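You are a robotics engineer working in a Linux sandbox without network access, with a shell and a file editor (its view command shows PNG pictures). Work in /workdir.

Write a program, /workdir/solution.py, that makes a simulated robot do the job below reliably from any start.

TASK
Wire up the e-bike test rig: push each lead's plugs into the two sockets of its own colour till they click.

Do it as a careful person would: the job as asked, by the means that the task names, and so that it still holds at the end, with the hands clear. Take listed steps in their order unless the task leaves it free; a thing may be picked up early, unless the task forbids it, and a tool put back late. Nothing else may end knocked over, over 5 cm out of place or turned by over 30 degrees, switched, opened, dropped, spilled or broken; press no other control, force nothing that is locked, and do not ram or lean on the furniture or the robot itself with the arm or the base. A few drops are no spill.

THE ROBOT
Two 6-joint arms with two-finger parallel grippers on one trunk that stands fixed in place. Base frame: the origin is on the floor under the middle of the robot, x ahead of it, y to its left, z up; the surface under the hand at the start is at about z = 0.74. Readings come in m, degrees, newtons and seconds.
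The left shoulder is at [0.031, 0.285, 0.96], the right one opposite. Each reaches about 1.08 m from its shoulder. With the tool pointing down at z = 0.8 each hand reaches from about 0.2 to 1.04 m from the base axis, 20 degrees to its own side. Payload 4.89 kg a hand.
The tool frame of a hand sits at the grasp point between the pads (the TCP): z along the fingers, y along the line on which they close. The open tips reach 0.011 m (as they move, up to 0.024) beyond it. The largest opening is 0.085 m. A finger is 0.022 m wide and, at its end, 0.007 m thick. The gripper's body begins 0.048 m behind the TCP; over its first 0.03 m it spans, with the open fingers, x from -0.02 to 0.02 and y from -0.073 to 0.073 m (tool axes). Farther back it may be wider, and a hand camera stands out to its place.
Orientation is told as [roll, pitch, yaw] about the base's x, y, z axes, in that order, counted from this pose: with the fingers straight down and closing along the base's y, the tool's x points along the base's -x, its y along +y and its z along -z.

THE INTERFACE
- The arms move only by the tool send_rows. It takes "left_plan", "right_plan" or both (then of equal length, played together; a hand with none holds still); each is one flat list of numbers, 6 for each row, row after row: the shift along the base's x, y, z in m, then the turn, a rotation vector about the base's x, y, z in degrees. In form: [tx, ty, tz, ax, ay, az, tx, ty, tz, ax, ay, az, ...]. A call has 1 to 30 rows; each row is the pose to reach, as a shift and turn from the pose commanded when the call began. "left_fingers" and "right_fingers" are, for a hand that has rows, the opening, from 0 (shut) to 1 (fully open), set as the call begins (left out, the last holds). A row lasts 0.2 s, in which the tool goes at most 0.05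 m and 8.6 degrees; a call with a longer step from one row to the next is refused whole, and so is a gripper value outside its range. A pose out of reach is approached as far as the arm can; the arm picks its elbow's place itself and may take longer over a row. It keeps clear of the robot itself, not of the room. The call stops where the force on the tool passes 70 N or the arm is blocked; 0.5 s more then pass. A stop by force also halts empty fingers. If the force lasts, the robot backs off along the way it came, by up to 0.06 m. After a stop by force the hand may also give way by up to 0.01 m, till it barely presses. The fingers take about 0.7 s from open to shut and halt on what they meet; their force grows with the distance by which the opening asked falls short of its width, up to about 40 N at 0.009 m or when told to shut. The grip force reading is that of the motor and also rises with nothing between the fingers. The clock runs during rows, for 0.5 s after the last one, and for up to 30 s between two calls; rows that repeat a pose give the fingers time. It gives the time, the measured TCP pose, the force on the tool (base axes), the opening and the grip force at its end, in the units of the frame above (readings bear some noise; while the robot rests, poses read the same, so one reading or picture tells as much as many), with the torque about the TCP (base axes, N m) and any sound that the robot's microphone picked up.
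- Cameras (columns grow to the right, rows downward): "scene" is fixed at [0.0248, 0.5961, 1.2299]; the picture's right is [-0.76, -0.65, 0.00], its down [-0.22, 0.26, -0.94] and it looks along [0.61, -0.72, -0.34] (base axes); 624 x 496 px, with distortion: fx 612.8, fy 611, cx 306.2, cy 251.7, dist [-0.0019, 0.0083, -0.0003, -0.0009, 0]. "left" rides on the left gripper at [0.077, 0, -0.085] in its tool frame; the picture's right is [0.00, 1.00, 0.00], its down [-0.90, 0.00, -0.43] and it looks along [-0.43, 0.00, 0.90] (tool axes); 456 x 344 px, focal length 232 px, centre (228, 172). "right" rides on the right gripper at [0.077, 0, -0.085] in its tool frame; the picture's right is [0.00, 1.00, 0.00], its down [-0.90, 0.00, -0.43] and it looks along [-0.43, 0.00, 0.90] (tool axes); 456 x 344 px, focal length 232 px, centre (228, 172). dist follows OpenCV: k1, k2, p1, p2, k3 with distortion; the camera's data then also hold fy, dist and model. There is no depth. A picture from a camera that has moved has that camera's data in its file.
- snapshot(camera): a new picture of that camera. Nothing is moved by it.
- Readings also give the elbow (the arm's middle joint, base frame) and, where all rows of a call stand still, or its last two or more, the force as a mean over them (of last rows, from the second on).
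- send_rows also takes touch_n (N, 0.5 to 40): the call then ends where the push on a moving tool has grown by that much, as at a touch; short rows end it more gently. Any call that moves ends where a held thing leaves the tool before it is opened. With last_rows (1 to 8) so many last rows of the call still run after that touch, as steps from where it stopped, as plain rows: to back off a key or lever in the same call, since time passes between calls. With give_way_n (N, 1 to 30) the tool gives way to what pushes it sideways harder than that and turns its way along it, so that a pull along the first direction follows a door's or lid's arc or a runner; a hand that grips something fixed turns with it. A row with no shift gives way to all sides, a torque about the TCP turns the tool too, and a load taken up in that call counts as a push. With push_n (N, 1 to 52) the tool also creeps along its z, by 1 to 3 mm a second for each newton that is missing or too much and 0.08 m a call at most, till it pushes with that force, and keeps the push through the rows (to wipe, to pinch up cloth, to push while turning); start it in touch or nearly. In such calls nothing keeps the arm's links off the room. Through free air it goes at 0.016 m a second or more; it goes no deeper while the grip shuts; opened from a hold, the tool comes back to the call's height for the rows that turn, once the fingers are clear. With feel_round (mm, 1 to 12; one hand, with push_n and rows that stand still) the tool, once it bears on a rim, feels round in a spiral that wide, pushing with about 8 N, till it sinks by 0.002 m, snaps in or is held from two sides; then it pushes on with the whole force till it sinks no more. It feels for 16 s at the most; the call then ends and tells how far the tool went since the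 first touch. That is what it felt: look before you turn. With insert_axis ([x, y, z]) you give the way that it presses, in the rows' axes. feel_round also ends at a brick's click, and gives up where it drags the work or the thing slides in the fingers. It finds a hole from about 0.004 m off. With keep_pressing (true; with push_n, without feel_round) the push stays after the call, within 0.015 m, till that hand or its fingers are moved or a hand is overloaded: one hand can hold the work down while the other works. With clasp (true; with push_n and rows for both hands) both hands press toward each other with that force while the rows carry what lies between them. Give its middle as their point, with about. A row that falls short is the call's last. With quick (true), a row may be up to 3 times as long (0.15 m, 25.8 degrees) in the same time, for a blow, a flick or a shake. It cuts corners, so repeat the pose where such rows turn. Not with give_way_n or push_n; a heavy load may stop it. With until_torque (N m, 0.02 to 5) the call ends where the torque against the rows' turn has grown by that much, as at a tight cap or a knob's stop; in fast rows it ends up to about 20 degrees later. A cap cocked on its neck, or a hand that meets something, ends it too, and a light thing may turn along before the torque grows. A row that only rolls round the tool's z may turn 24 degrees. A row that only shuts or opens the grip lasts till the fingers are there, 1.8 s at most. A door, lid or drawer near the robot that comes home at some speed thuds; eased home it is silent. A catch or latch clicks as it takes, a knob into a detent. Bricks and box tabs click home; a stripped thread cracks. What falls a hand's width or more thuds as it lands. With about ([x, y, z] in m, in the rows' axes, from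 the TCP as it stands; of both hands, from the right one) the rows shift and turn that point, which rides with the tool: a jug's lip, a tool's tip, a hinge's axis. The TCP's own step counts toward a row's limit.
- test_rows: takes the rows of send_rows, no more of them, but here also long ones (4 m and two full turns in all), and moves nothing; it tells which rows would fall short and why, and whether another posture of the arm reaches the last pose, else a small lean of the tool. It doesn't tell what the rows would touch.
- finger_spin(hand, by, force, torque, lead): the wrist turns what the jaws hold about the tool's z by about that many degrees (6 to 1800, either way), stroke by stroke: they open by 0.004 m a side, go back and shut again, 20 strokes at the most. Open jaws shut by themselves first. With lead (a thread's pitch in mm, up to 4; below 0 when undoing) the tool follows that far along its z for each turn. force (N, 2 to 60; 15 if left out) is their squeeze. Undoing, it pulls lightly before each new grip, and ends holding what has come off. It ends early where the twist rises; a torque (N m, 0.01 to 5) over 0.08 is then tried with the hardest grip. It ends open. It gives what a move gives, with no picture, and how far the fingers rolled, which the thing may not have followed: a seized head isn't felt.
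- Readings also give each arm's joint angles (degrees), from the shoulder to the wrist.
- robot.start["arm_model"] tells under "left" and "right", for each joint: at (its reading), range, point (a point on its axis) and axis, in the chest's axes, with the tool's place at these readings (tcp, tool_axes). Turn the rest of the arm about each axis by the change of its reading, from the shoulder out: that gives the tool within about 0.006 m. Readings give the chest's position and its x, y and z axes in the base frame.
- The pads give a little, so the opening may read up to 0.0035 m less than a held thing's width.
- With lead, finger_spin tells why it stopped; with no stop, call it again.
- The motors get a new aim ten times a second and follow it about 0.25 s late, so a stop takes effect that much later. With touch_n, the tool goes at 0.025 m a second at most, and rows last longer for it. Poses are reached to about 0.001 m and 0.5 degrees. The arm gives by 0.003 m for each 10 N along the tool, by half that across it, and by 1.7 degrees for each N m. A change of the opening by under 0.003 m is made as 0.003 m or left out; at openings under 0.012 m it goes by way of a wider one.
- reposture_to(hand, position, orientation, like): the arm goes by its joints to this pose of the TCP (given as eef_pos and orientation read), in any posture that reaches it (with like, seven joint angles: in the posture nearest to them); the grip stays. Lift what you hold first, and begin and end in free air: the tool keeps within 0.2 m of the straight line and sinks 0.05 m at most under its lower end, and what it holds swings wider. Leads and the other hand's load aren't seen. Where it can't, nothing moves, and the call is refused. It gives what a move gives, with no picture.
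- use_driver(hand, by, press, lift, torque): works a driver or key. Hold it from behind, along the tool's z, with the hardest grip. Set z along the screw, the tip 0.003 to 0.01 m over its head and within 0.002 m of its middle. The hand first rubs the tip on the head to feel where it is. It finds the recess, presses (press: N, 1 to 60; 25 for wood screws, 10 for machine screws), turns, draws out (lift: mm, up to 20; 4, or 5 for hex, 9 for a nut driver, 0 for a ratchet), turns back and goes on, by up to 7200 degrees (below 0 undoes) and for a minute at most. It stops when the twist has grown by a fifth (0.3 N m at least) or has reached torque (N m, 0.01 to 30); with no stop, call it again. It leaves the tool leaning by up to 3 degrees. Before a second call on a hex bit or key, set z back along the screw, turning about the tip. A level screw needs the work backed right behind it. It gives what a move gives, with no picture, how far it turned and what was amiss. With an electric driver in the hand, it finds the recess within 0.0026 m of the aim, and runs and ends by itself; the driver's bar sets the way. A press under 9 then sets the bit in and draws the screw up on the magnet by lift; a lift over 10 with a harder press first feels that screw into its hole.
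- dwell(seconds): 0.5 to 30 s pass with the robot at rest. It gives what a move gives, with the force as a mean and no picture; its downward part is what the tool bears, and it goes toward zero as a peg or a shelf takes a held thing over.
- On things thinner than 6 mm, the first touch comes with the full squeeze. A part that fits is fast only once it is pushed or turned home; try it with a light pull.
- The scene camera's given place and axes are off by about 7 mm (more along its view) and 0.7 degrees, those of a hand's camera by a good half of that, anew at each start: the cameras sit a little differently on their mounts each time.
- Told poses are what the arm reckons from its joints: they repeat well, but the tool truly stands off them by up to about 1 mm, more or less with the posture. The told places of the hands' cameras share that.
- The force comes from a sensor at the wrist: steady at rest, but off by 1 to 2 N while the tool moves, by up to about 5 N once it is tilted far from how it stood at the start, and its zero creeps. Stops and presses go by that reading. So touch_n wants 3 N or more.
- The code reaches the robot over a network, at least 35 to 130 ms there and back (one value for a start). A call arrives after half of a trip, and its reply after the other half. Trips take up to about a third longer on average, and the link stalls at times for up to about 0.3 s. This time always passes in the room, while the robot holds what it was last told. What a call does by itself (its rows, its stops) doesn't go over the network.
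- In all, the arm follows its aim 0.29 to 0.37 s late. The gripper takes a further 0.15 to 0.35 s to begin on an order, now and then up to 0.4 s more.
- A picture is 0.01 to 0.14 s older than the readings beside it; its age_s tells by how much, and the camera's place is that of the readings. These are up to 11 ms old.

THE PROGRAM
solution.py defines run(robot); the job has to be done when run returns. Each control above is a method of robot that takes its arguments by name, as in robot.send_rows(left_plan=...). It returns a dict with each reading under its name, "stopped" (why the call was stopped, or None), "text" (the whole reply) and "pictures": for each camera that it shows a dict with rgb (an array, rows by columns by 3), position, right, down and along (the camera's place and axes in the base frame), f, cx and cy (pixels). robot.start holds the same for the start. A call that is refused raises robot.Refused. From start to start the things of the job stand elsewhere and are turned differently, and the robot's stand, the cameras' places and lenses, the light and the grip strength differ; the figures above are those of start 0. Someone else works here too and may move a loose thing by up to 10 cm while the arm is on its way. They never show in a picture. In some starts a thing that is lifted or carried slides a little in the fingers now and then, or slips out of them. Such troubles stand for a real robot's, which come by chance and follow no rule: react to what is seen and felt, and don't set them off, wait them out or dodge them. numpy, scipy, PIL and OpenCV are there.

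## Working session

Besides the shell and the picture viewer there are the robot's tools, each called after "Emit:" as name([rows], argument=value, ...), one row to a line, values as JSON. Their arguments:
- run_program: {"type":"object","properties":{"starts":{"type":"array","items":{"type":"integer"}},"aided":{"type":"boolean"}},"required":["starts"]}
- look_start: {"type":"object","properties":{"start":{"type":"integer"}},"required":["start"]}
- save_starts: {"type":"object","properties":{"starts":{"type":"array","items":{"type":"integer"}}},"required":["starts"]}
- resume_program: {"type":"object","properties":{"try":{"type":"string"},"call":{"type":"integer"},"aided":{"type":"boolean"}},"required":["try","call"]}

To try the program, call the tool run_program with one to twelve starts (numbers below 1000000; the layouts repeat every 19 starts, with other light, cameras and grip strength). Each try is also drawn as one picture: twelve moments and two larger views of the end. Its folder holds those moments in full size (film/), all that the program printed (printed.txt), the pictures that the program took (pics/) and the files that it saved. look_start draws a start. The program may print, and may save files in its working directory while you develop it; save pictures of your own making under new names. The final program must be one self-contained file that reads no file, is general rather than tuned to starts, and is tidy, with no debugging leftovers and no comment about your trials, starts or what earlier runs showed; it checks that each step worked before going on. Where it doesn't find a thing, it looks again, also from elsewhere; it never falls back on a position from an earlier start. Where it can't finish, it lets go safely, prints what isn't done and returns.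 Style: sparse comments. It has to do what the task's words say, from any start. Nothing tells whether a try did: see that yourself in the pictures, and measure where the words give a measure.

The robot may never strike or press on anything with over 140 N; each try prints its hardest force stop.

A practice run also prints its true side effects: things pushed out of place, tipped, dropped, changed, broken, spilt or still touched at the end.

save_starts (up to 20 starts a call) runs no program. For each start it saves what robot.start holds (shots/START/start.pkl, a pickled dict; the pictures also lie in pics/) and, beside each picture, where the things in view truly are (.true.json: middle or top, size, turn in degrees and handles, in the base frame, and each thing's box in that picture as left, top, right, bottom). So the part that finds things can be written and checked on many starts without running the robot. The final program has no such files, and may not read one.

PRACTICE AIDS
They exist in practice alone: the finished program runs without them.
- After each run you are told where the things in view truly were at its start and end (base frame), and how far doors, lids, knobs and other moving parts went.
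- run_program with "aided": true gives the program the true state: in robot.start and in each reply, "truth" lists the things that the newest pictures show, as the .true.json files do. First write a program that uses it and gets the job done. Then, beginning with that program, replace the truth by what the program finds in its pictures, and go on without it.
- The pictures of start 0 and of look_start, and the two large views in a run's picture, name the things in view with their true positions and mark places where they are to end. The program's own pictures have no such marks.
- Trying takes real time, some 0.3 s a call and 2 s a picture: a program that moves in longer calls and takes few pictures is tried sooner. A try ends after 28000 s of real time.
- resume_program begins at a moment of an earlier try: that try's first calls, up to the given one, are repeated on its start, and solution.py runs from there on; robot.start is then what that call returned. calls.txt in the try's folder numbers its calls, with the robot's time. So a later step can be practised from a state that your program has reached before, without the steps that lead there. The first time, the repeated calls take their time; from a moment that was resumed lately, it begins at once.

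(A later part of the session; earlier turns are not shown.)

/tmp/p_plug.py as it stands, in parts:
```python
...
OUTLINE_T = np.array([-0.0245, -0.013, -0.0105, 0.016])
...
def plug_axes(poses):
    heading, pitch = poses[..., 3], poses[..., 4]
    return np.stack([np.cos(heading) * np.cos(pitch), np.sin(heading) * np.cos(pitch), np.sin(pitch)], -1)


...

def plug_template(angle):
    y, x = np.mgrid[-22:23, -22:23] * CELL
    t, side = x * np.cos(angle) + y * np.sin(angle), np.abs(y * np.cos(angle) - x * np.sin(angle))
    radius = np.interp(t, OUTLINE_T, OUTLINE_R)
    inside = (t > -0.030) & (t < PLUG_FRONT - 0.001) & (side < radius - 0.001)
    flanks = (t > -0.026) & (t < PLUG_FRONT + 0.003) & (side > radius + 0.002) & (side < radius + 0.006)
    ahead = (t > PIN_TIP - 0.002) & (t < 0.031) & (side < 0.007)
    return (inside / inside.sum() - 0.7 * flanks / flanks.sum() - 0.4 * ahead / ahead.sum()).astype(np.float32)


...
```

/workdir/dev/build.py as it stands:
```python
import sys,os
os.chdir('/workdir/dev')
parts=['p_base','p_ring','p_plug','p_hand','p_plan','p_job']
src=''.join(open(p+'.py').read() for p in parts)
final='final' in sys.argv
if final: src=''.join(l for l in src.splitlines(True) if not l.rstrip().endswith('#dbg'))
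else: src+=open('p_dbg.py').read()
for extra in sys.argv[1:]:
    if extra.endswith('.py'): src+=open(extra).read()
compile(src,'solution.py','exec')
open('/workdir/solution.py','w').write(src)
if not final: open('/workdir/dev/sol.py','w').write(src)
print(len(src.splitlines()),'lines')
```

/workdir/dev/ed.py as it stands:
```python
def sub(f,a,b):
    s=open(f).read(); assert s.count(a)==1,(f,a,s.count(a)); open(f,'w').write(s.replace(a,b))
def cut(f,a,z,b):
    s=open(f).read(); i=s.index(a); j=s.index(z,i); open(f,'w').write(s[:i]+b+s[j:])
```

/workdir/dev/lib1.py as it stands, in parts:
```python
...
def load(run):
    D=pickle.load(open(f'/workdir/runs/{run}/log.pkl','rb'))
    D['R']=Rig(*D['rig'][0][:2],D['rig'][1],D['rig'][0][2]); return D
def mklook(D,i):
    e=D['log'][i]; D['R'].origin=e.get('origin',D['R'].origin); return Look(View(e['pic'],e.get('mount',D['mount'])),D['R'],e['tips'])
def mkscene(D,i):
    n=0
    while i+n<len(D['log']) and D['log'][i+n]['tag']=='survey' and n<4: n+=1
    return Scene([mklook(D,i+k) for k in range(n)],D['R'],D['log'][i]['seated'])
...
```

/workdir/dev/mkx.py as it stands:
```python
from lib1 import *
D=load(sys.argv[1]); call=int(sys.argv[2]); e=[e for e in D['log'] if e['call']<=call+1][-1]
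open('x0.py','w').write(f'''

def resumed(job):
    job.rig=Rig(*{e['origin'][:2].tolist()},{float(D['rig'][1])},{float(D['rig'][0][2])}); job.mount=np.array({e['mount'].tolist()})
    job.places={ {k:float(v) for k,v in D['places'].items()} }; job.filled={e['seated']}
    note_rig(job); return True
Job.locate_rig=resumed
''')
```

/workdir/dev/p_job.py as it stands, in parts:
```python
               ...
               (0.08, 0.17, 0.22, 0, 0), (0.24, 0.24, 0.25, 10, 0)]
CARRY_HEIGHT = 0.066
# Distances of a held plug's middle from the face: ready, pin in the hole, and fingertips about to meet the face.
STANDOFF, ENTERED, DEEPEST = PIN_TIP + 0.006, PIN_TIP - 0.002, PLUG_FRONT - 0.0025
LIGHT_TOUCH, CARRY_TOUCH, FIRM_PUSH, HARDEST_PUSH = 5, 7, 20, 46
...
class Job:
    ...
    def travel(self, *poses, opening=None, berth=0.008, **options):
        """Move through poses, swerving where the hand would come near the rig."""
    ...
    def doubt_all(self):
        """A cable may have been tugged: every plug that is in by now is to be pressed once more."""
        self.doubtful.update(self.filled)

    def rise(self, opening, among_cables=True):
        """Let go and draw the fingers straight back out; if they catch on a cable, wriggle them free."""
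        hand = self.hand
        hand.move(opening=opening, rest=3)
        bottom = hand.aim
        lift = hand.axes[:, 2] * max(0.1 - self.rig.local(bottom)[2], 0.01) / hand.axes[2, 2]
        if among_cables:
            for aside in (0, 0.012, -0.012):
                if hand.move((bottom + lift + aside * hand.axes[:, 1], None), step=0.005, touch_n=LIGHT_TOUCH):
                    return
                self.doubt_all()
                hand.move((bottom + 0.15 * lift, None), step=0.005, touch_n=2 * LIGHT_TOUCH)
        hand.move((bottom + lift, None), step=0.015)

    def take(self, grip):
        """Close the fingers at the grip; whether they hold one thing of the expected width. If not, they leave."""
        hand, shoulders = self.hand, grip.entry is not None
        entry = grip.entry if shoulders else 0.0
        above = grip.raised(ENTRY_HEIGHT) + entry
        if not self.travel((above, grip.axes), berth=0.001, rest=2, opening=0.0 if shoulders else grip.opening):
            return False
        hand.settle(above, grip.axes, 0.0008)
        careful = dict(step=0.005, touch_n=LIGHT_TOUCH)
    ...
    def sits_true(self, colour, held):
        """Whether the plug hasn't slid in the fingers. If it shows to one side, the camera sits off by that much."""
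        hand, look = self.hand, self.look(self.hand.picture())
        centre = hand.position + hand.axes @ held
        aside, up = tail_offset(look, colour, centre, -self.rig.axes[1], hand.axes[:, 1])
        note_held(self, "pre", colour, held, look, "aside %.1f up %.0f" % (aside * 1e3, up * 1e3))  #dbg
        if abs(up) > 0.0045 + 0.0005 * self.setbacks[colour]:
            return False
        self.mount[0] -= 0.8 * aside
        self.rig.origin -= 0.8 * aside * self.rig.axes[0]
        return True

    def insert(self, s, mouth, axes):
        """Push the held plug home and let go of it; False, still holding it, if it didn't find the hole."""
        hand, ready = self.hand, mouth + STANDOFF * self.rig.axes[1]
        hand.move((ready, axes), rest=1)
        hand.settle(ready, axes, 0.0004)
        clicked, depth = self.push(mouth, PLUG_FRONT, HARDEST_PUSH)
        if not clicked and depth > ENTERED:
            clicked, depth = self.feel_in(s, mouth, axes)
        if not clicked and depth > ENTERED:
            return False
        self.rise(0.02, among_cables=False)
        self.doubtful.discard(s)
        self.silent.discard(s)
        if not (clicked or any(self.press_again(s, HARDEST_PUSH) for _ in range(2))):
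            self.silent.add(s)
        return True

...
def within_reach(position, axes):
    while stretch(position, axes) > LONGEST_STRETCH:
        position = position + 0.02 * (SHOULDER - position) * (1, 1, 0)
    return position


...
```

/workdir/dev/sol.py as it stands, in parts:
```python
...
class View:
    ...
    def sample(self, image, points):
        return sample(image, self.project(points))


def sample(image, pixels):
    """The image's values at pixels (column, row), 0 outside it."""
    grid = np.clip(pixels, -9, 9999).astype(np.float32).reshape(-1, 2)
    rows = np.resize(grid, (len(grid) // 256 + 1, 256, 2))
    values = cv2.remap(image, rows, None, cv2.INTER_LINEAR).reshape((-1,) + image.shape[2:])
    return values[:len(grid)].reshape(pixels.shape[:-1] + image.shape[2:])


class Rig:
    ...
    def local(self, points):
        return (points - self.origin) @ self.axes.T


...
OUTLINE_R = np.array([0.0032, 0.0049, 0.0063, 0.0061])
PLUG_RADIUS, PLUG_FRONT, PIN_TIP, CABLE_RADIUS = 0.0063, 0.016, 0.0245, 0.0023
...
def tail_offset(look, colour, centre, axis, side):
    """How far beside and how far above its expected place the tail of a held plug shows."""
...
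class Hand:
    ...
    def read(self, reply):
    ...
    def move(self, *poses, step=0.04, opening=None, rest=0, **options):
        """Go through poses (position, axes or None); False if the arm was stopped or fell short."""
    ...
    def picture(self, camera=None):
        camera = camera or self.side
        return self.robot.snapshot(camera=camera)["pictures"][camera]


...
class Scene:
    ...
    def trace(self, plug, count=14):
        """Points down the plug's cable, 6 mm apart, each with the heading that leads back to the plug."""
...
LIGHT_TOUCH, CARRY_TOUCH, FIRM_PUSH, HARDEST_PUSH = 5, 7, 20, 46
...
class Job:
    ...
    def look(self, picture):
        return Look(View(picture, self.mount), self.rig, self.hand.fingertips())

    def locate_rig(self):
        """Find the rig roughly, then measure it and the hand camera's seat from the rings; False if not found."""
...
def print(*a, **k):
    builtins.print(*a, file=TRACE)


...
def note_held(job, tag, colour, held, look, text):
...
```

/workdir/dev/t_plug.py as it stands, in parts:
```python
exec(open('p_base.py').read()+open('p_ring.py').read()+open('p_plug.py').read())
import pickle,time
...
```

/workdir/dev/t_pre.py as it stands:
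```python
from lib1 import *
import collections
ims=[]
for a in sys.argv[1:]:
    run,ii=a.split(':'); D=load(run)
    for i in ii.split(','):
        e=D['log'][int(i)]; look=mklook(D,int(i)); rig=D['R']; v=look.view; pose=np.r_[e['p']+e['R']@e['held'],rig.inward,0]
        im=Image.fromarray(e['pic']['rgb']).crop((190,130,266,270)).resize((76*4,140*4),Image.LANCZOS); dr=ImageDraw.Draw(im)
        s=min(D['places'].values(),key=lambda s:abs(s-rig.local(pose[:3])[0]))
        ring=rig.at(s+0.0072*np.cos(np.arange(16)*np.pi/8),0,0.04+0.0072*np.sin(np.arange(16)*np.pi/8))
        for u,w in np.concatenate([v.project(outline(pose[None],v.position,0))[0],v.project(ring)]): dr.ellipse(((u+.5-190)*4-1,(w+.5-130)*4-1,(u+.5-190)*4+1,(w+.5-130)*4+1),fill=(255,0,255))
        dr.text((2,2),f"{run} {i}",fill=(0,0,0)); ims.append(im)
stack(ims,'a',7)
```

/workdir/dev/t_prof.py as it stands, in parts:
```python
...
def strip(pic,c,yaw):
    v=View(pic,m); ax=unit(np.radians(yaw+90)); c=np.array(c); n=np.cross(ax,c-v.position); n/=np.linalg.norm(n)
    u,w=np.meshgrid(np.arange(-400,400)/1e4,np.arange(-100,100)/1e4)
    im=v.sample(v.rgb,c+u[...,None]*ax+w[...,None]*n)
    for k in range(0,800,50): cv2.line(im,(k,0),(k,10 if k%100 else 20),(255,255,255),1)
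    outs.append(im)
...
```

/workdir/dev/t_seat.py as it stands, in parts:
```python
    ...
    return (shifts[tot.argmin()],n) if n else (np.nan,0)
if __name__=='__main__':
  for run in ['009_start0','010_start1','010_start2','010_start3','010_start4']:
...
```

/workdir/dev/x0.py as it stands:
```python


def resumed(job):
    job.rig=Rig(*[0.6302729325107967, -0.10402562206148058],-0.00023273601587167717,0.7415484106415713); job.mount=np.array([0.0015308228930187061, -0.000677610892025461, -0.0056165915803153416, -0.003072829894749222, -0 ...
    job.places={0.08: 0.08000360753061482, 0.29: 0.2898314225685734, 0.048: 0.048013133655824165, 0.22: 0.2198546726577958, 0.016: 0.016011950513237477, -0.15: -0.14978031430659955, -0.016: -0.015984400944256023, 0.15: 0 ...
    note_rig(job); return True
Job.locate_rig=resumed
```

```bash
cd /workdir/dev && python t_pre.py 020_start41:71,77,83 015_start30:$(python - <<'E'
import pickle
D=pickle.load(open('/workdir/runs/015_start30/log.pkl','rb'))
print(','.join(str(i) for i,e in enumerate(D['log']) if e['tag']=='pre' and e['colour']=='yellow'))
E
) 020_start41:5,29; grep -B3 feel /workdir/runs/01[45]*/trace.txt /workdir/runs/020*/trace.txt | grep -v short | cut -c15-190
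```

```text
014_start10/trace.txt-   push | 25.1 23N 
014_start10/trace.txt-   miss held [-1.1 -0.  20.4] true [-2.  -0.1 21.5] tilt 90
014_start10/trace.txt-   !! t403 stopped in row 2 (left hand): it sank and bears again, or is held from two sides; the commanded pose is now the measured one F [0.9, 2.9, 0.4]
014_start10/trace.txt:   feel [-2.28  16.191  3.759] snap [-0.6, -13.1, -90.2]: 50.0] the left tool went since the first touch: [-0.002, -0.0099, 0.005] chest position: [-0.000

014_start11/trace.txt-   push | 25.5 25N 
014_start11/trace.txt-   miss held [-0.2  0.  20.6] true [-1.6 -0.2 20.7] tilt 90
014_start11/trace.txt-   !! t238 stopped in row 2 (left hand): it sank and bears again, or is held from two sides; the commanded pose is now the measured one F [-0.7, 0.7, 0.8]
014_start11/trace.txt:   feel [-4.02  21.426 -1.371]  [-0.2, -13.1, -90.8]: e tool's z of: [100.0, -240.0] the left tool went since the first touch: [-0.0035, -0.0053, -0.0007]

014_start12/trace.txt-   push | 24.3 29N 
014_start12/trace.txt-   miss held [-0.  0. 22.] true [-0.3 -0.1 21.6] tilt 90
014_start12/trace.txt-   !! t240 stopped in row 2 (left hand): it sank and bears again, or is held from two sides; the commanded pose is now the measured one F [-1.3, 2.0, -0.5
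014_start12/trace.txt:   feel [-1.484 19.657  3.721]  [-0.4, -13.5, -45.0]:  tool's z of: [130.0, -210.0] the left tool went since the first touch: [0.0021, -0.0057, 0.0044] ch

014_start13/trace.txt-   push | 25.3 24N 
014_start13/trace.txt-   miss held [ 0.1  0.  20.3] true [ 0.4 -0.2 22.7] tilt 90
014_start13/trace.txt-   !! t609 stopped in row 2 (left hand): it sank and bears again, or is held from two sides; the commanded pose is now the measured one F [-1.6, 1.3, 1.3]
014_start13/trace.txt:   feel [-2.275 21.483  4.769]  [4.9, -13.1, -91.2]: ool's z of: [100.0, -240.0] the left tool went since the first touch: [-0.003, -0.0044, 0.0052] chest

014_start14/trace.txt-   push | 24.7 24N 
014_start14/trace.txt-   miss held [-0.1  0.  20.8] true [ 0.7 -0.4 21.7] tilt 90
014_start14/trace.txt-   !! t231 stopped in row 2 (left hand): it sank and bears again, or is held from two sides; the commanded pose is now the measured one F [-1.7, 1.3, -0.1
014_start14/trace.txt:   feel [ 2.864 19.894  2.961]  [1.4, -13.9, -90.6]:  [100.0, -250.0] the left tool went since the first touch: [0.0019, -0.0054, 0.0035] chest position: 

014_start15/trace.txt-   push | 25.2 24N 
014_start15/trace.txt-   miss held [-0.3  0.  20.6] true [-0.5 -0.1 20.9] tilt 90
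014_start15/trace.txt-   !! t300 stopped in row 2 (left hand): it sank and bears again, or is held from two sides; the commanded pose is now the measured one F [0.5, 0.1, -0.7]
014_start15/trace.txt:   feel [ 0.803 17.412  4.162]  [0.6, -13.7, -90.5]: s z of: [100.0, -240.0] the left tool went since the first touch: [0.0, -0.0084, 0.0051] chest positi

014_start16/trace.txt-   push | 25.2 26N 
014_start16/trace.txt-   miss held [-0.9 -0.  21.1] true [-1.9  0.4 21.4] tilt 90
014_start16/trace.txt-   !! t63 stopped in row 2 (left hand): it sank and bears again, or is held from two sides; the commanded pose is now the measured one F [-0.2, 1.5, -1.2]
014_start16/trace.txt:   feel [ 4.311 20.654  2.417]  [1.0, -13.0, -90.5]: e tool's z of: [100.0, -240.0] the left tool went since the first touch: [0.0039, -0.0054, 0.002] che

014_start17/trace.txt-   push | 24.8 25N 
014_start17/trace.txt-   miss held [-0.5  0.  21.7] true [-0.7 -0.7 22.3] tilt 91
014_start17/trace.txt-   !! t216 stopped in row 2 (left hand): it sank and bears again, or is held from two sides; the commanded pose is now the measured one F [-0.4, 1.1, -0.7
014_start17/trace.txt:   feel [-4.467 20.95  -3.045]  [-0.8, -11.9, -91.4]:  the tool's z of: [100.0, -240.0] the left tool went since the first touch: [-0.003, -0.0056, -0.000

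014_start18/trace.txt-   push | 24.0 29N 
014_start18/trace.txt-   miss held [-0.2 -0.  21.4] true [ 0.4  0.8 21.6] tilt 90
014_start18/trace.txt-   !! t235 stopped in row 2 (left hand): it sank and bears again, or is held from two sides; the commanded pose is now the measured one F [-1.0, 3.1, -0.4
014_start18/trace.txt:   feel [-1.25  19.423 -4.561]  [-0.2, -11.0, -45.1]: tool's z of: [140.0, -210.0] the left tool went since the first touch: [0.0035, -0.0063, -0.0034] ch

014_start7/trace.txt-   push | 24.8 32N 
014_start7/trace.txt-   miss held [-0.2  0.  20.8] true [-1.4  0.1 22.2] tilt 90
014_start7/trace.txt-   !! t327 stopped in row 2 (left hand): it sank and bears again, or is held from two sides; the commanded pose is now the measured one F [-0.2, 0.9, 0.6]
014_start7/trace.txt:   feel [-5.165 17.886  0.433]  [-0.9, -13.0, -46.0]: tool's z of: [130.0, -210.0] the left tool went since the first touch: [0.0031, -0.0087, 0.001] chest

014_start8/trace.txt-   push | 25.1 24N 
014_start8/trace.txt-   miss held [-1.2 -0.  20.3] true [-1.1  1.  20.4] tilt 90
014_start8/trace.txt-   !! t156 stopped in row 2 (left hand): it sank and bears again, or is held from two sides; the commanded pose is now the measured one F [-0.5, 0.4, -0.1]
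014_start8/trace.txt:   feel [-4.152 21.08   0.902]  [-0.9, -13.1, -90.4]: tool's z of: [100.0, -250.0] the left tool went since the first touch: [-0.004, -0.0052, 0.0012] ches

014_start9/trace.txt-   push | 24.4 28N 
014_start9/trace.txt-   miss held [-0.5  0.  21.5] true [-0.7 -0.2 23.1] tilt 91
014_start9/trace.txt-   !! t66 stopped in row 2 (left hand): it sank and bears again, or is held from two sides; the commanded pose is now the measured one F [1.4, -1.0, -0.3]
014_start9/trace.txt:   feel [-2.95  16.327 -5.137] snap [-1.9, -11.3, -45.5]: 40.0, -210.0] the left tool went since the first touch: [0.0054, -0.0091, -0.0039] chest position

014_start9/trace.txt-   push | 25.7 34N 
014_start9/trace.txt-   miss held [-0.1  0.  21. ] true [-1.1 -0.3 22.8] tilt 91
014_start9/trace.txt-   !! t1098 stopped in row 2 (left hand): it sank and bears again, or is held from two sides; the commanded pose is now the measured one F [-0.3, 1.4, 0.3]
014_start9/trace.txt:   feel [-1.856 21.527 -0.986]  [-1.8, -11.2, -45.1]:  about the tool's z of: [140.0, -200.0] the left tool went since the first touch: [0.0029, -0.005, 0.

015_start26/trace.txt-   pre held [-0.1  0.  19.5] aside -0.2 up 1
015_start26/trace.txt-   push | 22.6 24N 
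015_start26/trace.txt-   !! t416 stopped in row 2 (left hand): it sank and bears again, or is held from two sides; the commanded pose is now the measured one F [-0.1, 0.5, 1.2]
015_start26/trace.txt:   feel [ 0.25  22.497 -0.652]  [-0.5, -14.0, -42.9]: s z of: [150.0, -190.0] the left tool went since the first touch: [0.0005, -0.0017, 0.0016] chest po

015_start30/trace.txt-   pre held [-0.6  0.  22.1] aside 0.0 up -1
015_start30/trace.txt-   push | 24.1 27N 
015_start30/trace.txt-   !! t176 stopped in row 2 (left hand): it sank and bears again, or is held from two sides; the commanded pose is now the measured one F [-0.3, 2.6, 0.8]
015_start30/trace.txt:   feel [ 0.005 21.672 -6.03 ]  [0.2, -12.0, -89.6]: ol's z of: [110.0, -230.0] the left tool went since the first touch: [-0.001, -0.0036, -0.0041] chest

015_start34/trace.txt-   pre held [-0.4  0.  18.8] aside 0.0 up -1 true [-0.9  0.4 21.6] tilt 88
015_start34/trace.txt-   push | 25.0 33N 
015_start34/trace.txt-   !! t568 stopped in row 2 (left hand): it sank and bears again, or is held from two sides; the commanded pose is now the measured one F [0.5, 0.1, -1.3]
015_start34/trace.txt:   feel [ 0.308 20.578  1.341]  [0.4, -13.5, -90.1]: ool's z of: [120.0, -220.0] the left tool went since the first touch: [0.0007, -0.0051, 0.003] chest 

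020_start41/trace.txt-   pre held [-0.7 -0.  22. ] aside 0.2 up 0
020_start41/trace.txt-   push | 23.1 25N 
020_start41/trace.txt-   !! t613 stopped in row 2 (left hand): it sank and bears again, or is held from two sides; the commanded pose is now the measured one F [-1.6, 1.7, 0.7]
020_start41/trace.txt:   feel [ 0.165 20.882 -7.163]  [-0.7, -18.4, -45.4]: of: [140.0, -200.0] the left tool went since the first touch: [0.003, -0.0013, -0.003] chest positio
```

View /workdir/view/a.png

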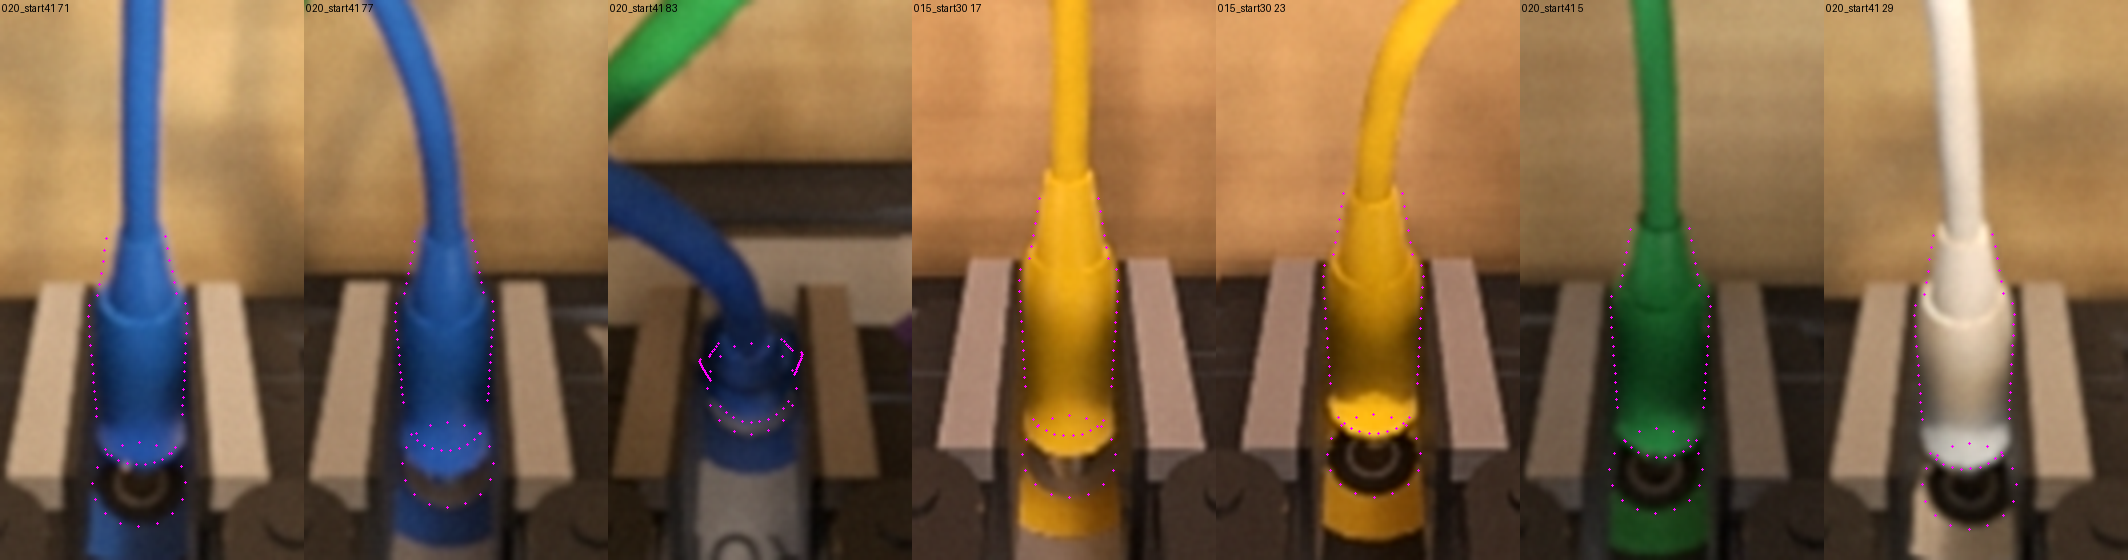

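```bash
cd /workdir/dev && cat > t_nose.py <<'E'
from lib1 import *
def nose_offset(look, colour, centre, axis, side):
    up=np.cross(axis,side); ups=np.arange(-12,13)*0.0005
    arc=np.radians(np.arange(50,131,10))[:,None]
    rim=centre+PLUG_FRONT*axis+OUTLINE_R[-1]*(np.cos(arc)*side+np.sin(arc)*up)+ups[:,None,None]*up
    inner,outer=(look.view.sample(look.tints[colour],rim+g*axis).mean(-1) for g in (-0.0012,0.0012))
    k=(inner-outer).argmax()
    return ups[k],(inner-outer)[k],(inner-outer)[9:16].max()
if __name__=='__main__':
  rows=[]
  for f in sorted(glob.glob('/workdir/runs/015*/log.pkl')+glob.glob('/workdir/runs/019*/log.pkl')+glob.glob('/workdir/runs/02*/log.pkl')):
    run=f.split('/')[-2]; D=load(run); rig=D['R']
    L=open(f.replace('log.pkl','trace.txt')).read().splitlines(); P=[k for k,l in enumerate(L) if 'pre held' in l]
    for k,i in zip(P,[i for i,e in enumerate(D['log']) if e['tag']=='pre']):
        e=D['log'][i]; look=mklook(D,i); c=e['p']+e['R']@e['held']; ax=-rig.axes[1]; sd=e['R'][:,1]
        n=nose_offset(look,e['colour'],c,ax,sd); t=tail_offset(look,e['colour'],c,ax,sd)
        rows.append((run,i,e['colour'],n[0]*1e3,n[1],n[2],t[1]*1e3,L[k].strip()[8:],L[k+1].strip()[:60]))
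  pickle.dump(rows,open('nose.pkl','wb'))
  a=np.array([r[3:7] for r in rows]); print(len(a)); print(np.percentile(a,[0,1,5,25,50,75,95,99,100],axis=0).T)
  for r in rows:
    if abs(r[3])>2.4 or r[4]<0.3 or 'snap' not in r[8] and 'push' in r[8] and r[8].count('|')<2: print('%s:%d %s nose %.1f q %.2f q0 %.2f tail %.0f | %s | %s'%r)
E
python t_nose.py
```

```text
397
[[-3.    -1.52  -1.     0.     0.5    1.     2.     2.52   5.   ]
 [ 0.02   0.278  0.463  0.637  0.702  0.771  0.944  0.986  0.997]
 [ 0.     0.04   0.38   0.627  0.697  0.769  0.944  0.986  0.997]
 [-4.    -3.    -1.     0.     1.     1.     2.     3.     5.   ]]
015_start19:47 red nose 2.5 q 0.59 q0 0.47 tail 0 |  [-1.   0.  19.8] aside 0.5 up 0 true [-2.1 -0.2 22.2] tilt 92 | push | 20.8 13N  | 16.6 12N snap | 16.3 18N
015_start19:107 purple nose 2.5 q 0.02 q0 0.02 tail -1 |  [-1.1  0.  18.8] aside -0.5 up -1 true [-1.7  0.2 19.7] tilt 90 | push | 21.2 13N  | 20.1 18N  | 16.7 16N snap | 15.8 22N
015_start20:65 purple nose 1.5 q 0.28 q0 0.28 tail -1 |  [-1.1 -0.  19.2] aside 0.2 up -1 true [-0.6  1.2 20.3] tilt 91 | push | 20.7 16N  | 17.4 15N snap | 16.0 20N
015_start22:77 blue nose 3.5 q 0.48 q0 0.01 tail 0 |  [-4.1  0.  22.3] aside -0.2 up 0 true [-6.7 -0.7 23.4] tilt 97 | push | 18.5 12N snap | 17.1 19N
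015_start26:53 yellow nose 0.0 q 0.64 q0 0.64 tail 1 |  [-0.1  0.  19.5] aside -0.2 up 1 | push | 22.6 24N
015_start30:5 white nose -2.5 q 0.79 q0 0.48 tail -3 |  [-0.2  0.  21. ] aside -0.8 up -3 true [-0.3  0.2 23.6] tilt 91 | push | 19.7 15N  | 17.6 18N  | 15.3 23N snap | 15.1 29N
015_start30:17 yellow nose 3.0 q 0.70 q0 0.07 tail -1 |  [-0.6  0.  22.1] aside 0.0 up -1 | push | 24.1 27N
015_start32:77 blue nose 1.0 q 0.28 q0 0.28 tail 0 |  [ 1.4 -0.  23. ] aside 0.2 up 0 true [-0.8 -0.7 24.4] tilt 89 | push | 20.9 16N  | 16.8 14N snap | 16.4 21N
015_start33:83 blue nose 3.5 q 0.35 q0 0.01 tail -1 |  [ 0.4 -0.  22.6] aside -0.2 up -1 true [-1.1  0.7 24.1] tilt 94 | push | 21.4 18N  | 17.2 15N snap | 16.8 22N
015_start34:41 purple nose 2.5 q 0.63 q0 0.39 tail 1 |  [-0.3  0.  21.5] aside 0.0 up 1 true [-1.8 -0.2 22.7] tilt 91 | push | 17.7 6N  | 15.8 9N snap | 15.7 17N
015_start34:71 white nose -1.5 q 0.96 q0 0.96 tail -1 |  [-0.4  0.  18.8] aside 0.0 up -1 true [-0.9  0.4 21.6] tilt 88 | push | 25.0 33N
015_start35:77 blue nose 2.5 q 0.44 q0 0.10 tail 0 |  [ 1.3  0.  23. ] aside -0.2 up 0 true [-1.7 -0.  23.6] tilt 92 | push | 17.6 9N snap | 17.4 17N
019_start21:177 blue nose 2.5 q 0.65 q0 0.32 tail 1 |  [-0.9 -0.  21.7] aside 0.0 up 1 true [-3.3  0.1 21.3] tilt 92 | push | 21.4 20N  | 17.1 16N snap | 16.6 22N
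019_start25:40 red nose 2.5 q 0.54 q0 0.36 tail 0 |  [ 0.1  0.  20.8] aside 0.2 up 0 true [-1.2  1.  21.2] tilt 93 | push | 18.0 9N  | 16.1 13N snap | 16.1 23N
019_start25:100 blue nose -3.0 q 0.33 q0 0.04 tail 0 |  [-0.1  0.  18.4] aside -0.8 up 0 true [-0.3  1.4 26.5] tilt 82 | INJECT slide
019_start31:74 white nose -2.5 q 0.86 q0 0.51 tail -4 |  [-5.2  0.  21.8] aside 0.2 up -4 true [-3.  -0.8 21.5] tilt 90 | push | 17.8 10N  | 15.6 12N  | 12.7 13N snap
020_start39:65 purple nose 1.5 q 0.24 q0 0.24 tail 1 |  [ 0.5 -0.  22.3] aside 0.0 up 1 | push | 21.0 17N  | 19.8 23N  | 16.3 22N snap | 16.3 28N
020_start41:77 blue nose 5.0 q 0.55 q0 0.00 tail 0 |  [-0.7 -0.  22. ] aside 0.2 up 0 | push | 23.1 25N
020_start41:83 blue nose 0.0 q 0.04 q0 0.04 tail -3 |  [-0.8  0.  19. ] aside -0.2 up -3 | push | 21.0 18N  | 16.4 16N snap | 16.3 22N
020_start42:77 green nose 2.5 q 0.71 q0 0.39 tail 3 |  [-0.4  0.  20.6] aside 0.2 up 3 | push | 17.6 9N snap | 16.6 13N
020_start44:35 red nose 2.5 q 0.62 q0 0.33 tail 0 |  [-0.7  0.  20.8] aside -0.2 up 0 | push | 18.5 12N  | 16.3 16N snap | 16.2 26N
020_start44:59 yellow nose 0.0 q 0.30 q0 0.30 tail 0 |  [ 1.8  0.  22.2] aside 0.0 up 0 | push | 17.6 11N snap | 17.1 19N
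020_start46:71 blue nose 2.5 q 0.69 q0 0.51 tail 3 |  [ 0. -0. 21.] aside 0.2 up 3 | push | 20.6 16N  | 17.1 15N snap | 16.2 21N
020_start47:47 green nose 2.5 q 0.44 q0 0.24 tail 5 |  [-0.3  0.  23. ] aside -0.2 up 5 | lay down at [116. 180.  28.]
020_start50:71 blue nose 0.5 q 0.06 q0 0.06 tail -3 |  [ 0.5 -0.  21.5] aside -0.5 up -3 | push | 18.4 12N snap | 17.1 15N
```

```bash
cd /workdir/dev && python mkx.py 020_start49 316 && cat > x1.py <<'E'

def verbose(job):
    hand=job.hand; old=hand.read
    def read(reply):
        old(reply)
        builtins.print("t%.1f"%reply["time"], (job.rig.local(hand.position)*1e3).round(1), "F",(job.rig.axes@hand.force).round(1), "w%.1f"%(hand.width*1e3), hand.heard, str(reply.get("stopped"))[:60])
    hand.read=read

def _x(robot):
    job=Job(robot); job.locate_rig(); hand=job.hand; verbose(job)
    bottom=hand.aim
    hand.picture(); hand.picture("scene")
    for h in (0.07,0.1,0.13,0.17):
        lift = hand.axes[:, 2] * (h - job.rig.local(bottom)[2]) / hand.axes[2, 2]
        ok=hand.move((bottom+lift,None),step=0.005,touch_n=LIGHT_TOUCH)
        hand.picture(); hand.picture("scene")
        if not ok: break
_run=_x
E
python build.py x0.py x1.py
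```

```text
1517 lines
```

Emit:
resume_program(try="020_start49", call=316)

```text
start 49: the program ran to its end; ended at 564 s after 11 calls; force stops 0; side effects: blue lead is still touched; picture: runs/021_start49/film.png
truly, at the start (base frame, m): red lead middle [0.876, 0.094, 0.743]; red plug middle [0.875, -0.004, 0.746], turned 167.0 degrees; red plug middle [0.834, 0.006, 0.746], turned 167.0 degrees; purple lead middle [0.743, 0.133, 0.743]; purple plug middle [0.746, 0.036, 0.746], turned 169.0 degrees; purple plug middle [0.705, 0.044, 0.746], turned 169.0 degrees; green lead middle [0.509, 0.126, 0.744]; green plug middle [0.56, 0.046, 0.746], turned -162.0 degrees; green plug middle [0.521, 0.027, 0.747], turned -164.0 degrees; blue lead middle [0.643, 0.087, 0.743]; blue plug middle [0.657, -0.009, 0.746], turned 176.0 degrees; blue plug middle [0.615, -0.006, 0.746], turned 176.0 degrees; white lead middle [0.471, 0.12, 0.745]; white plug middle [0.441, 0.025, 0.746], turned 152.0 degrees; white plug middle [0.401, 0.052, 0.746], turned 147.0 degrees; yellow lead middle [0.282, 0.168, 0.743]
truly, at the end (base frame, m): red lead middle [0.765, 0.037, 0.768]; red plug middle [0.87, -0.038, 0.779], turned -179.0 degrees; red plug middle [0.66, -0.039, 0.78], turned 179.0 degrees; purple lead middle [0.712, 0.045, 0.764]; purple plug middle [0.8, -0.039, 0.78], turned -179.0 degrees; purple plug middle [0.629, -0.038, 0.78], turned 178.0 degrees; green lead middle [0.456, 0.071, 0.75]; green plug middle [0.545, 0.056, 0.747], turned -118.0 degrees; green plug middle [0.548, 0.039, 0.75], turned -102.0 degrees; blue lead middle [0.501, 0.041, 0.804]; blue plug middle [0.594, -0.038, 0.78], turned -175.0 degrees; blue plug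 middle [0.431, -0.038, 0.781], turned 176.0 degrees; white lead middle [0.445, 0.043, 0.761]; white plug middle [0.532, -0.039, 0.78], turned -179.0 degrees; white plug middle [0.36, -0.039, 0.78], turned 179.0 degrees; yellow lead middle [0.395, 0.037, 0.771]
t559.7 [-93.6 130.1  70.4] F [-0.6 -0.5  0.2] w16.3  None
t561.9 [-101.7  132.3   99.7] F [-0.3 -3.3 -1.4] w16.3  None
t563.5 [-104.9  133.2  112.2] F [ 1.  -5.3 -3.4] w16.3  stopped in row 5 (left hand): the force on the tool changed 
rig [ 0.58  -0.054  0.741] -0.1 mount [-2.221  0.55   2.824 -6.073  1.192  4.084]
   !! t564 touch F [1.0, -5.3, -3.4]
```

```bash
cd /workdir/dev && cat > pm.py <<'E'
import sys,glob
from PIL import Image
run,n=sys.argv[1],int(sys.argv[2])
L=sorted(glob.glob(f'/workdir/runs/{run}/pics/*left.png'))[-n:]; S=sorted(glob.glob(f'/workdir/runs/{run}/pics/*scene.png'))[-n:]
box=tuple(map(int,sys.argv[3].split(','))) if len(sys.argv)>3 else (250,230,480,410)
W=Image.new('RGB',(n*456,344+357))
for k,f in enumerate(L): W.paste(Image.open(f).convert('RGB'),(k*456,0))
for k,f in enumerate(S): W.paste(Image.open(f).convert('RGB').crop(box).resize((456,357),Image.LANCZOS),(k*456,344))
W.save('/workdir/view/a.png')
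E
python pm.py 021_start49 4
```

```text
(no output)
```

View /workdir/view/a.png

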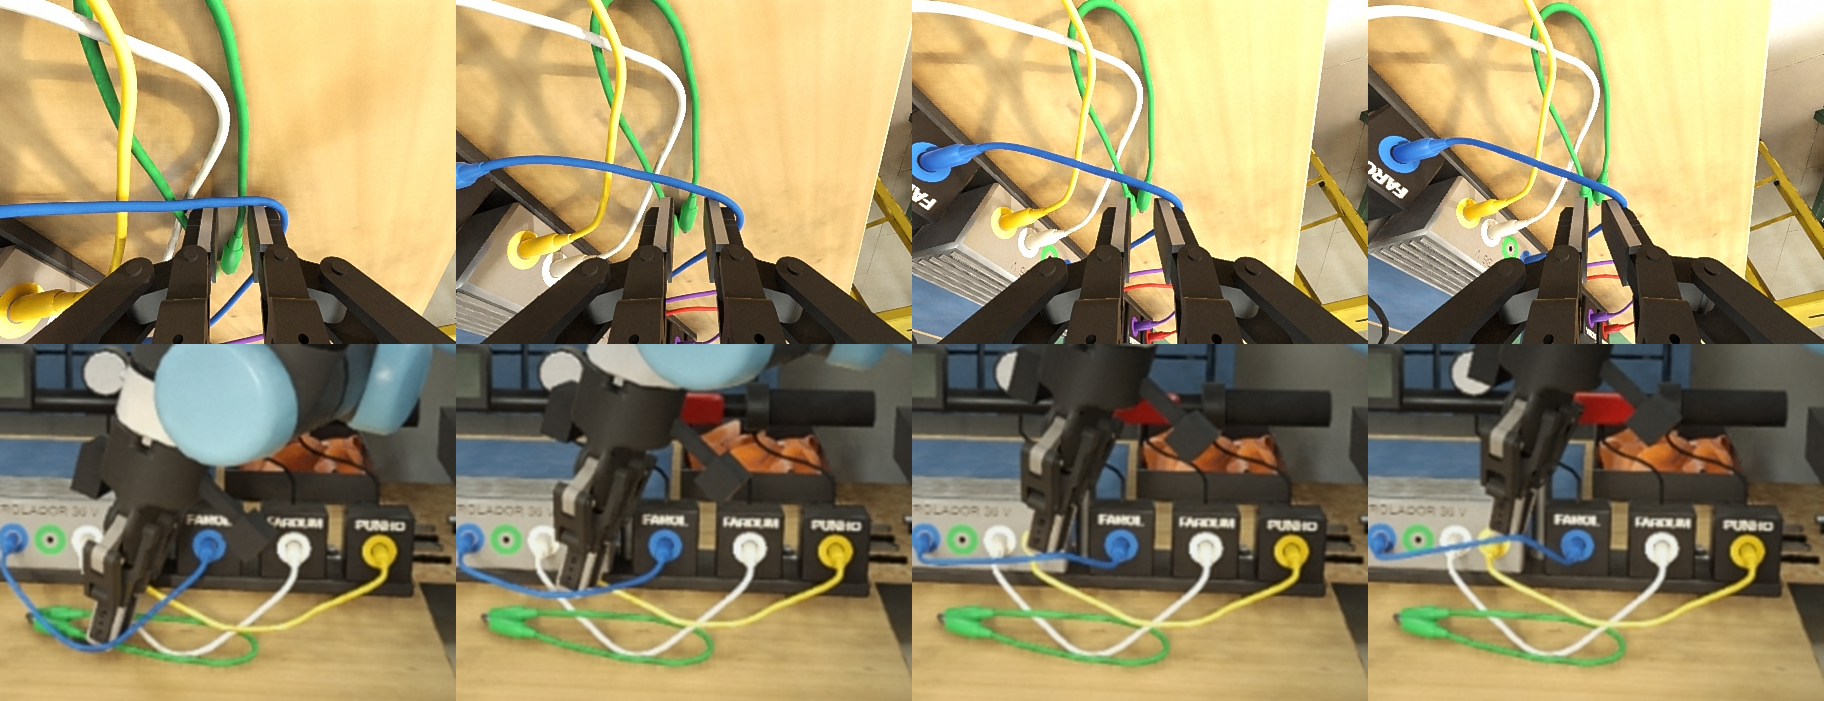

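```bash
cd /workdir/dev && python - <<'E'
from ed import *
f='p_job.py'
sub(f,"CARRY_HEIGHT = 0.066\n","CARRY_HEIGHT, FREE_HEIGHT = 0.066, 0.16\n")
cut(f,"    def rise(","    def take(",'''    def rise(self, opening):
        """Let go and draw the fingers straight back out; if a cable clings to them, yield to it and try again."""
        hand = self.hand
        hand.move(opening=opening, rest=3)
        idle, bottom, axes = hand.force, hand.aim[2], hand.aim_axes
        for limit in LIGHT_TOUCH * np.array([1, 1, 2, 3, 5]):
            lift = axes[:, 2] * max(self.rig.bench + FREE_HEIGHT - hand.aim[2], 0.01) / axes[2, 2]
            if self.travel((within_reach(hand.aim + lift, axes), axes), berth=0.001, step=0.005, touch_n=int(limit)):
                return
            self.doubt_all()
            pull = hand.force - idle
            slack = hand.aim + 0.04 * pull / max(np.linalg.norm(pull), LIGHT_TOUCH)
            self.travel((np.r_[slack[:2], max(slack[2], bottom)], axes), berth=0.001, step=0.005, touch_n=CARRY_TOUCH)

''')
s=open(f).read().replace(", among_cables=False","");open(f,'w').write(s)
sub(f,'''        aside, up = tail_offset(look, colour, centre, -self.rig.axes[1], hand.axes[:, 1])
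        note_held(self, "pre", colour, held, look, "aside %.1f up %.0f" % (aside * 1e3, up * 1e3))  #dbg
        if abs(up) > 0.0045 + 0.0005 * self.setbacks[colour]:
''','''        aside, tail = tail_offset(look, colour, centre, -self.rig.axes[1], hand.axes[:, 1])
        nose = nose_offset(look, colour, centre, -self.rig.axes[1], hand.axes[:, 1])
        note_held(self, "pre", colour, held, look, "aside %.1f up %.0f nose %.1f" % (aside * 1e3, tail * 1e3, nose * 1e3))  #dbg
        if max(abs(tail) - 0.0045, abs(nose) - 0.0027) > 0.0004 * self.setbacks[colour]:
''')
sub('p_plug.py','''def plug_template(''','''def nose_offset(look, colour, centre, axis, side):
    """How far above its expected place the front edge of a held plug shows; 0 if no edge stands out."""
    up, offsets, arc = np.cross(axis, side), np.arange(-14, 15) * 0.0005, np.radians(np.arange(50, 131, 10))[:, None]
    rim = centre + OUTLINE_R[-1] * (np.cos(arc) * side + np.sin(arc) * up) + offsets[:, None, None] * up
    inner, outer = (look.view.sample(look.tints[colour], rim + (PLUG_FRONT + grow) * axis).mean(-1)
                    for grow in (-0.0012, 0.0012))
    return offsets[(inner - outer).argmax()] if (inner - outer).max() > 0.3 else 0.0


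def plug_template(''')
E
cat > x1.py <<'E'

def verbose(job):
    hand=job.hand; old=hand.read
    def read(reply):
        old(reply)
        builtins.print("t%.1f"%reply["time"], (job.rig.local(hand.position)*1e3).round(1), "F",(job.rig.axes@hand.force).round(1), "w%.1f"%(hand.width*1e3), hand.heard, str(reply.get("stopped"))[:60])
        hand.picture(); hand.picture("scene")
    hand.read=read

def _x(robot):
    job=Job(robot); job.locate_rig(); hand=job.hand; verbose(job)
    job.rise(0.017)
_run=_x
E
python build.py x0.py x1.py
cat > t_len.py <<'E'
from lib1 import *
for run in ['020_start39','020_start40','020_start44','020_start47','020_start48']:
    D=load(run); i=[i for i,e in enumerate(D['log']) if e['tag']=='survey'][-4]; sc=mkscene(D,i); out=''
    for p in sc.home:
        path=[q for q,_ in sc.trace(p,60)]
        o=[h for h in sc.home if h.colour==p.colour and h is not p][0]
        a,b=(q.centre+OUTLINE_T[0]*plug_axes(q.pose) for q in (p,o))
        if path:
            k=np.argmin(np.linalg.norm(np.array(path)-b,axis=1)); P=np.array([a]+path[:k+1][::2]+[b])
            if np.linalg.norm(path[k]-b)<0.02: out+=' %s%.0f'%(p.colour[0],np.linalg.norm(np.diff(P,axis=0),axis=1).sum()*1e3)
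    print(run,out)
E
python t_len.py
```

```text
1522 lines
020_start39  r294 r294 b300 b299 y296 y297 p294 p295 g293 g293
020_start40  r295 r295 b295 b295 y293 g292 g292
020_start44  r293 r293 y294 g294 g294
020_start47  r293 r293 y294 y296 p291 p291 g288 b294 b294 g294
020_start48  b298 b298 p291 p291 r293 r293 g287 g287
```

Emit:
resume_program(try="020_start49", call=316)

```text
start 49: the program ran to its end; ended at 568 s after 12 calls; force stops 0; side effects: none; picture: runs/022_start49/film.png
truly, at the start (base frame, m): red lead middle [0.876, 0.094, 0.743]; red plug middle [0.875, -0.004, 0.746], turned 167.0 degrees; red plug middle [0.834, 0.006, 0.746], turned 167.0 degrees; purple lead middle [0.743, 0.133, 0.743]; purple plug middle [0.746, 0.036, 0.746], turned 169.0 degrees; purple plug middle [0.705, 0.044, 0.746], turned 169.0 degrees; green lead middle [0.509, 0.126, 0.744]; green plug middle [0.56, 0.046, 0.746], turned -162.0 degrees; green plug middle [0.521, 0.027, 0.747], turned -164.0 degrees; blue lead middle [0.643, 0.087, 0.743]; blue plug middle [0.657, -0.009, 0.746], turned 176.0 degrees; blue plug middle [0.615, -0.006, 0.746], turned 176.0 degrees; white lead middle [0.471, 0.12, 0.745]; white plug middle [0.441, 0.025, 0.746], turned 152.0 degrees; white plug middle [0.401, 0.052, 0.746], turned 147.0 degrees; yellow lead middle [0.282, 0.168, 0.743]
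truly, at the end (base frame, m): red lead middle [0.765, 0.037, 0.768]; red plug middle [0.87, -0.038, 0.779], turned -179.0 degrees; red plug middle [0.66, -0.039, 0.78], turned 179.0 degrees; purple lead middle [0.712, 0.045, 0.764]; purple plug middle [0.8, -0.039, 0.78], turned -179.0 degrees; purple plug middle [0.629, -0.038, 0.78], turned 178.0 degrees; green lead middle [0.456, 0.071, 0.75]; green plug middle [0.545, 0.056, 0.747], turned -118.0 degrees; green plug middle [0.548, 0.039, 0.75], turned -102.0 degrees; blue lead middle [0.513, 0.048, 0.771]; blue plug middle [0.595, -0.038, 0.78], turned -176.0 degrees; blue plug middle [0.431, -0.038, 0.78], turned 177.0 degrees; white lead middle [0.445, 0.043, 0.761]; white plug middle [0.532, -0.039, 0.78], turned -179.0 degrees; white plug middle [0.36, -0.039, 0.78], turned 179.0 degrees; yellow lead middle [0.396, 0.037, 0.771]
t558.4 [-83.5 126.6  27.5] F [-0.3 -1.   0.9] w16.1  None
t562.6 [-103.   132.   102.3] F [ 0.  -2.8 -0.9] w16.3  stopped in row 18 (left hand): the force on the tool changed
t564.4 [-99.7 119.4  88.1] F [-1.   0.2  0.1] w16.3  None
t568.1 [-118.5  126.4  159.9] F [ 0.  -0.9  0.1] w16.3  None
rig [ 0.58  -0.054  0.741] -0.1 mount [-2.221  0.55   2.824 -6.073  1.192  4.084]
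   !! t563 touch F [0.0, -2.8, -0.9]
```

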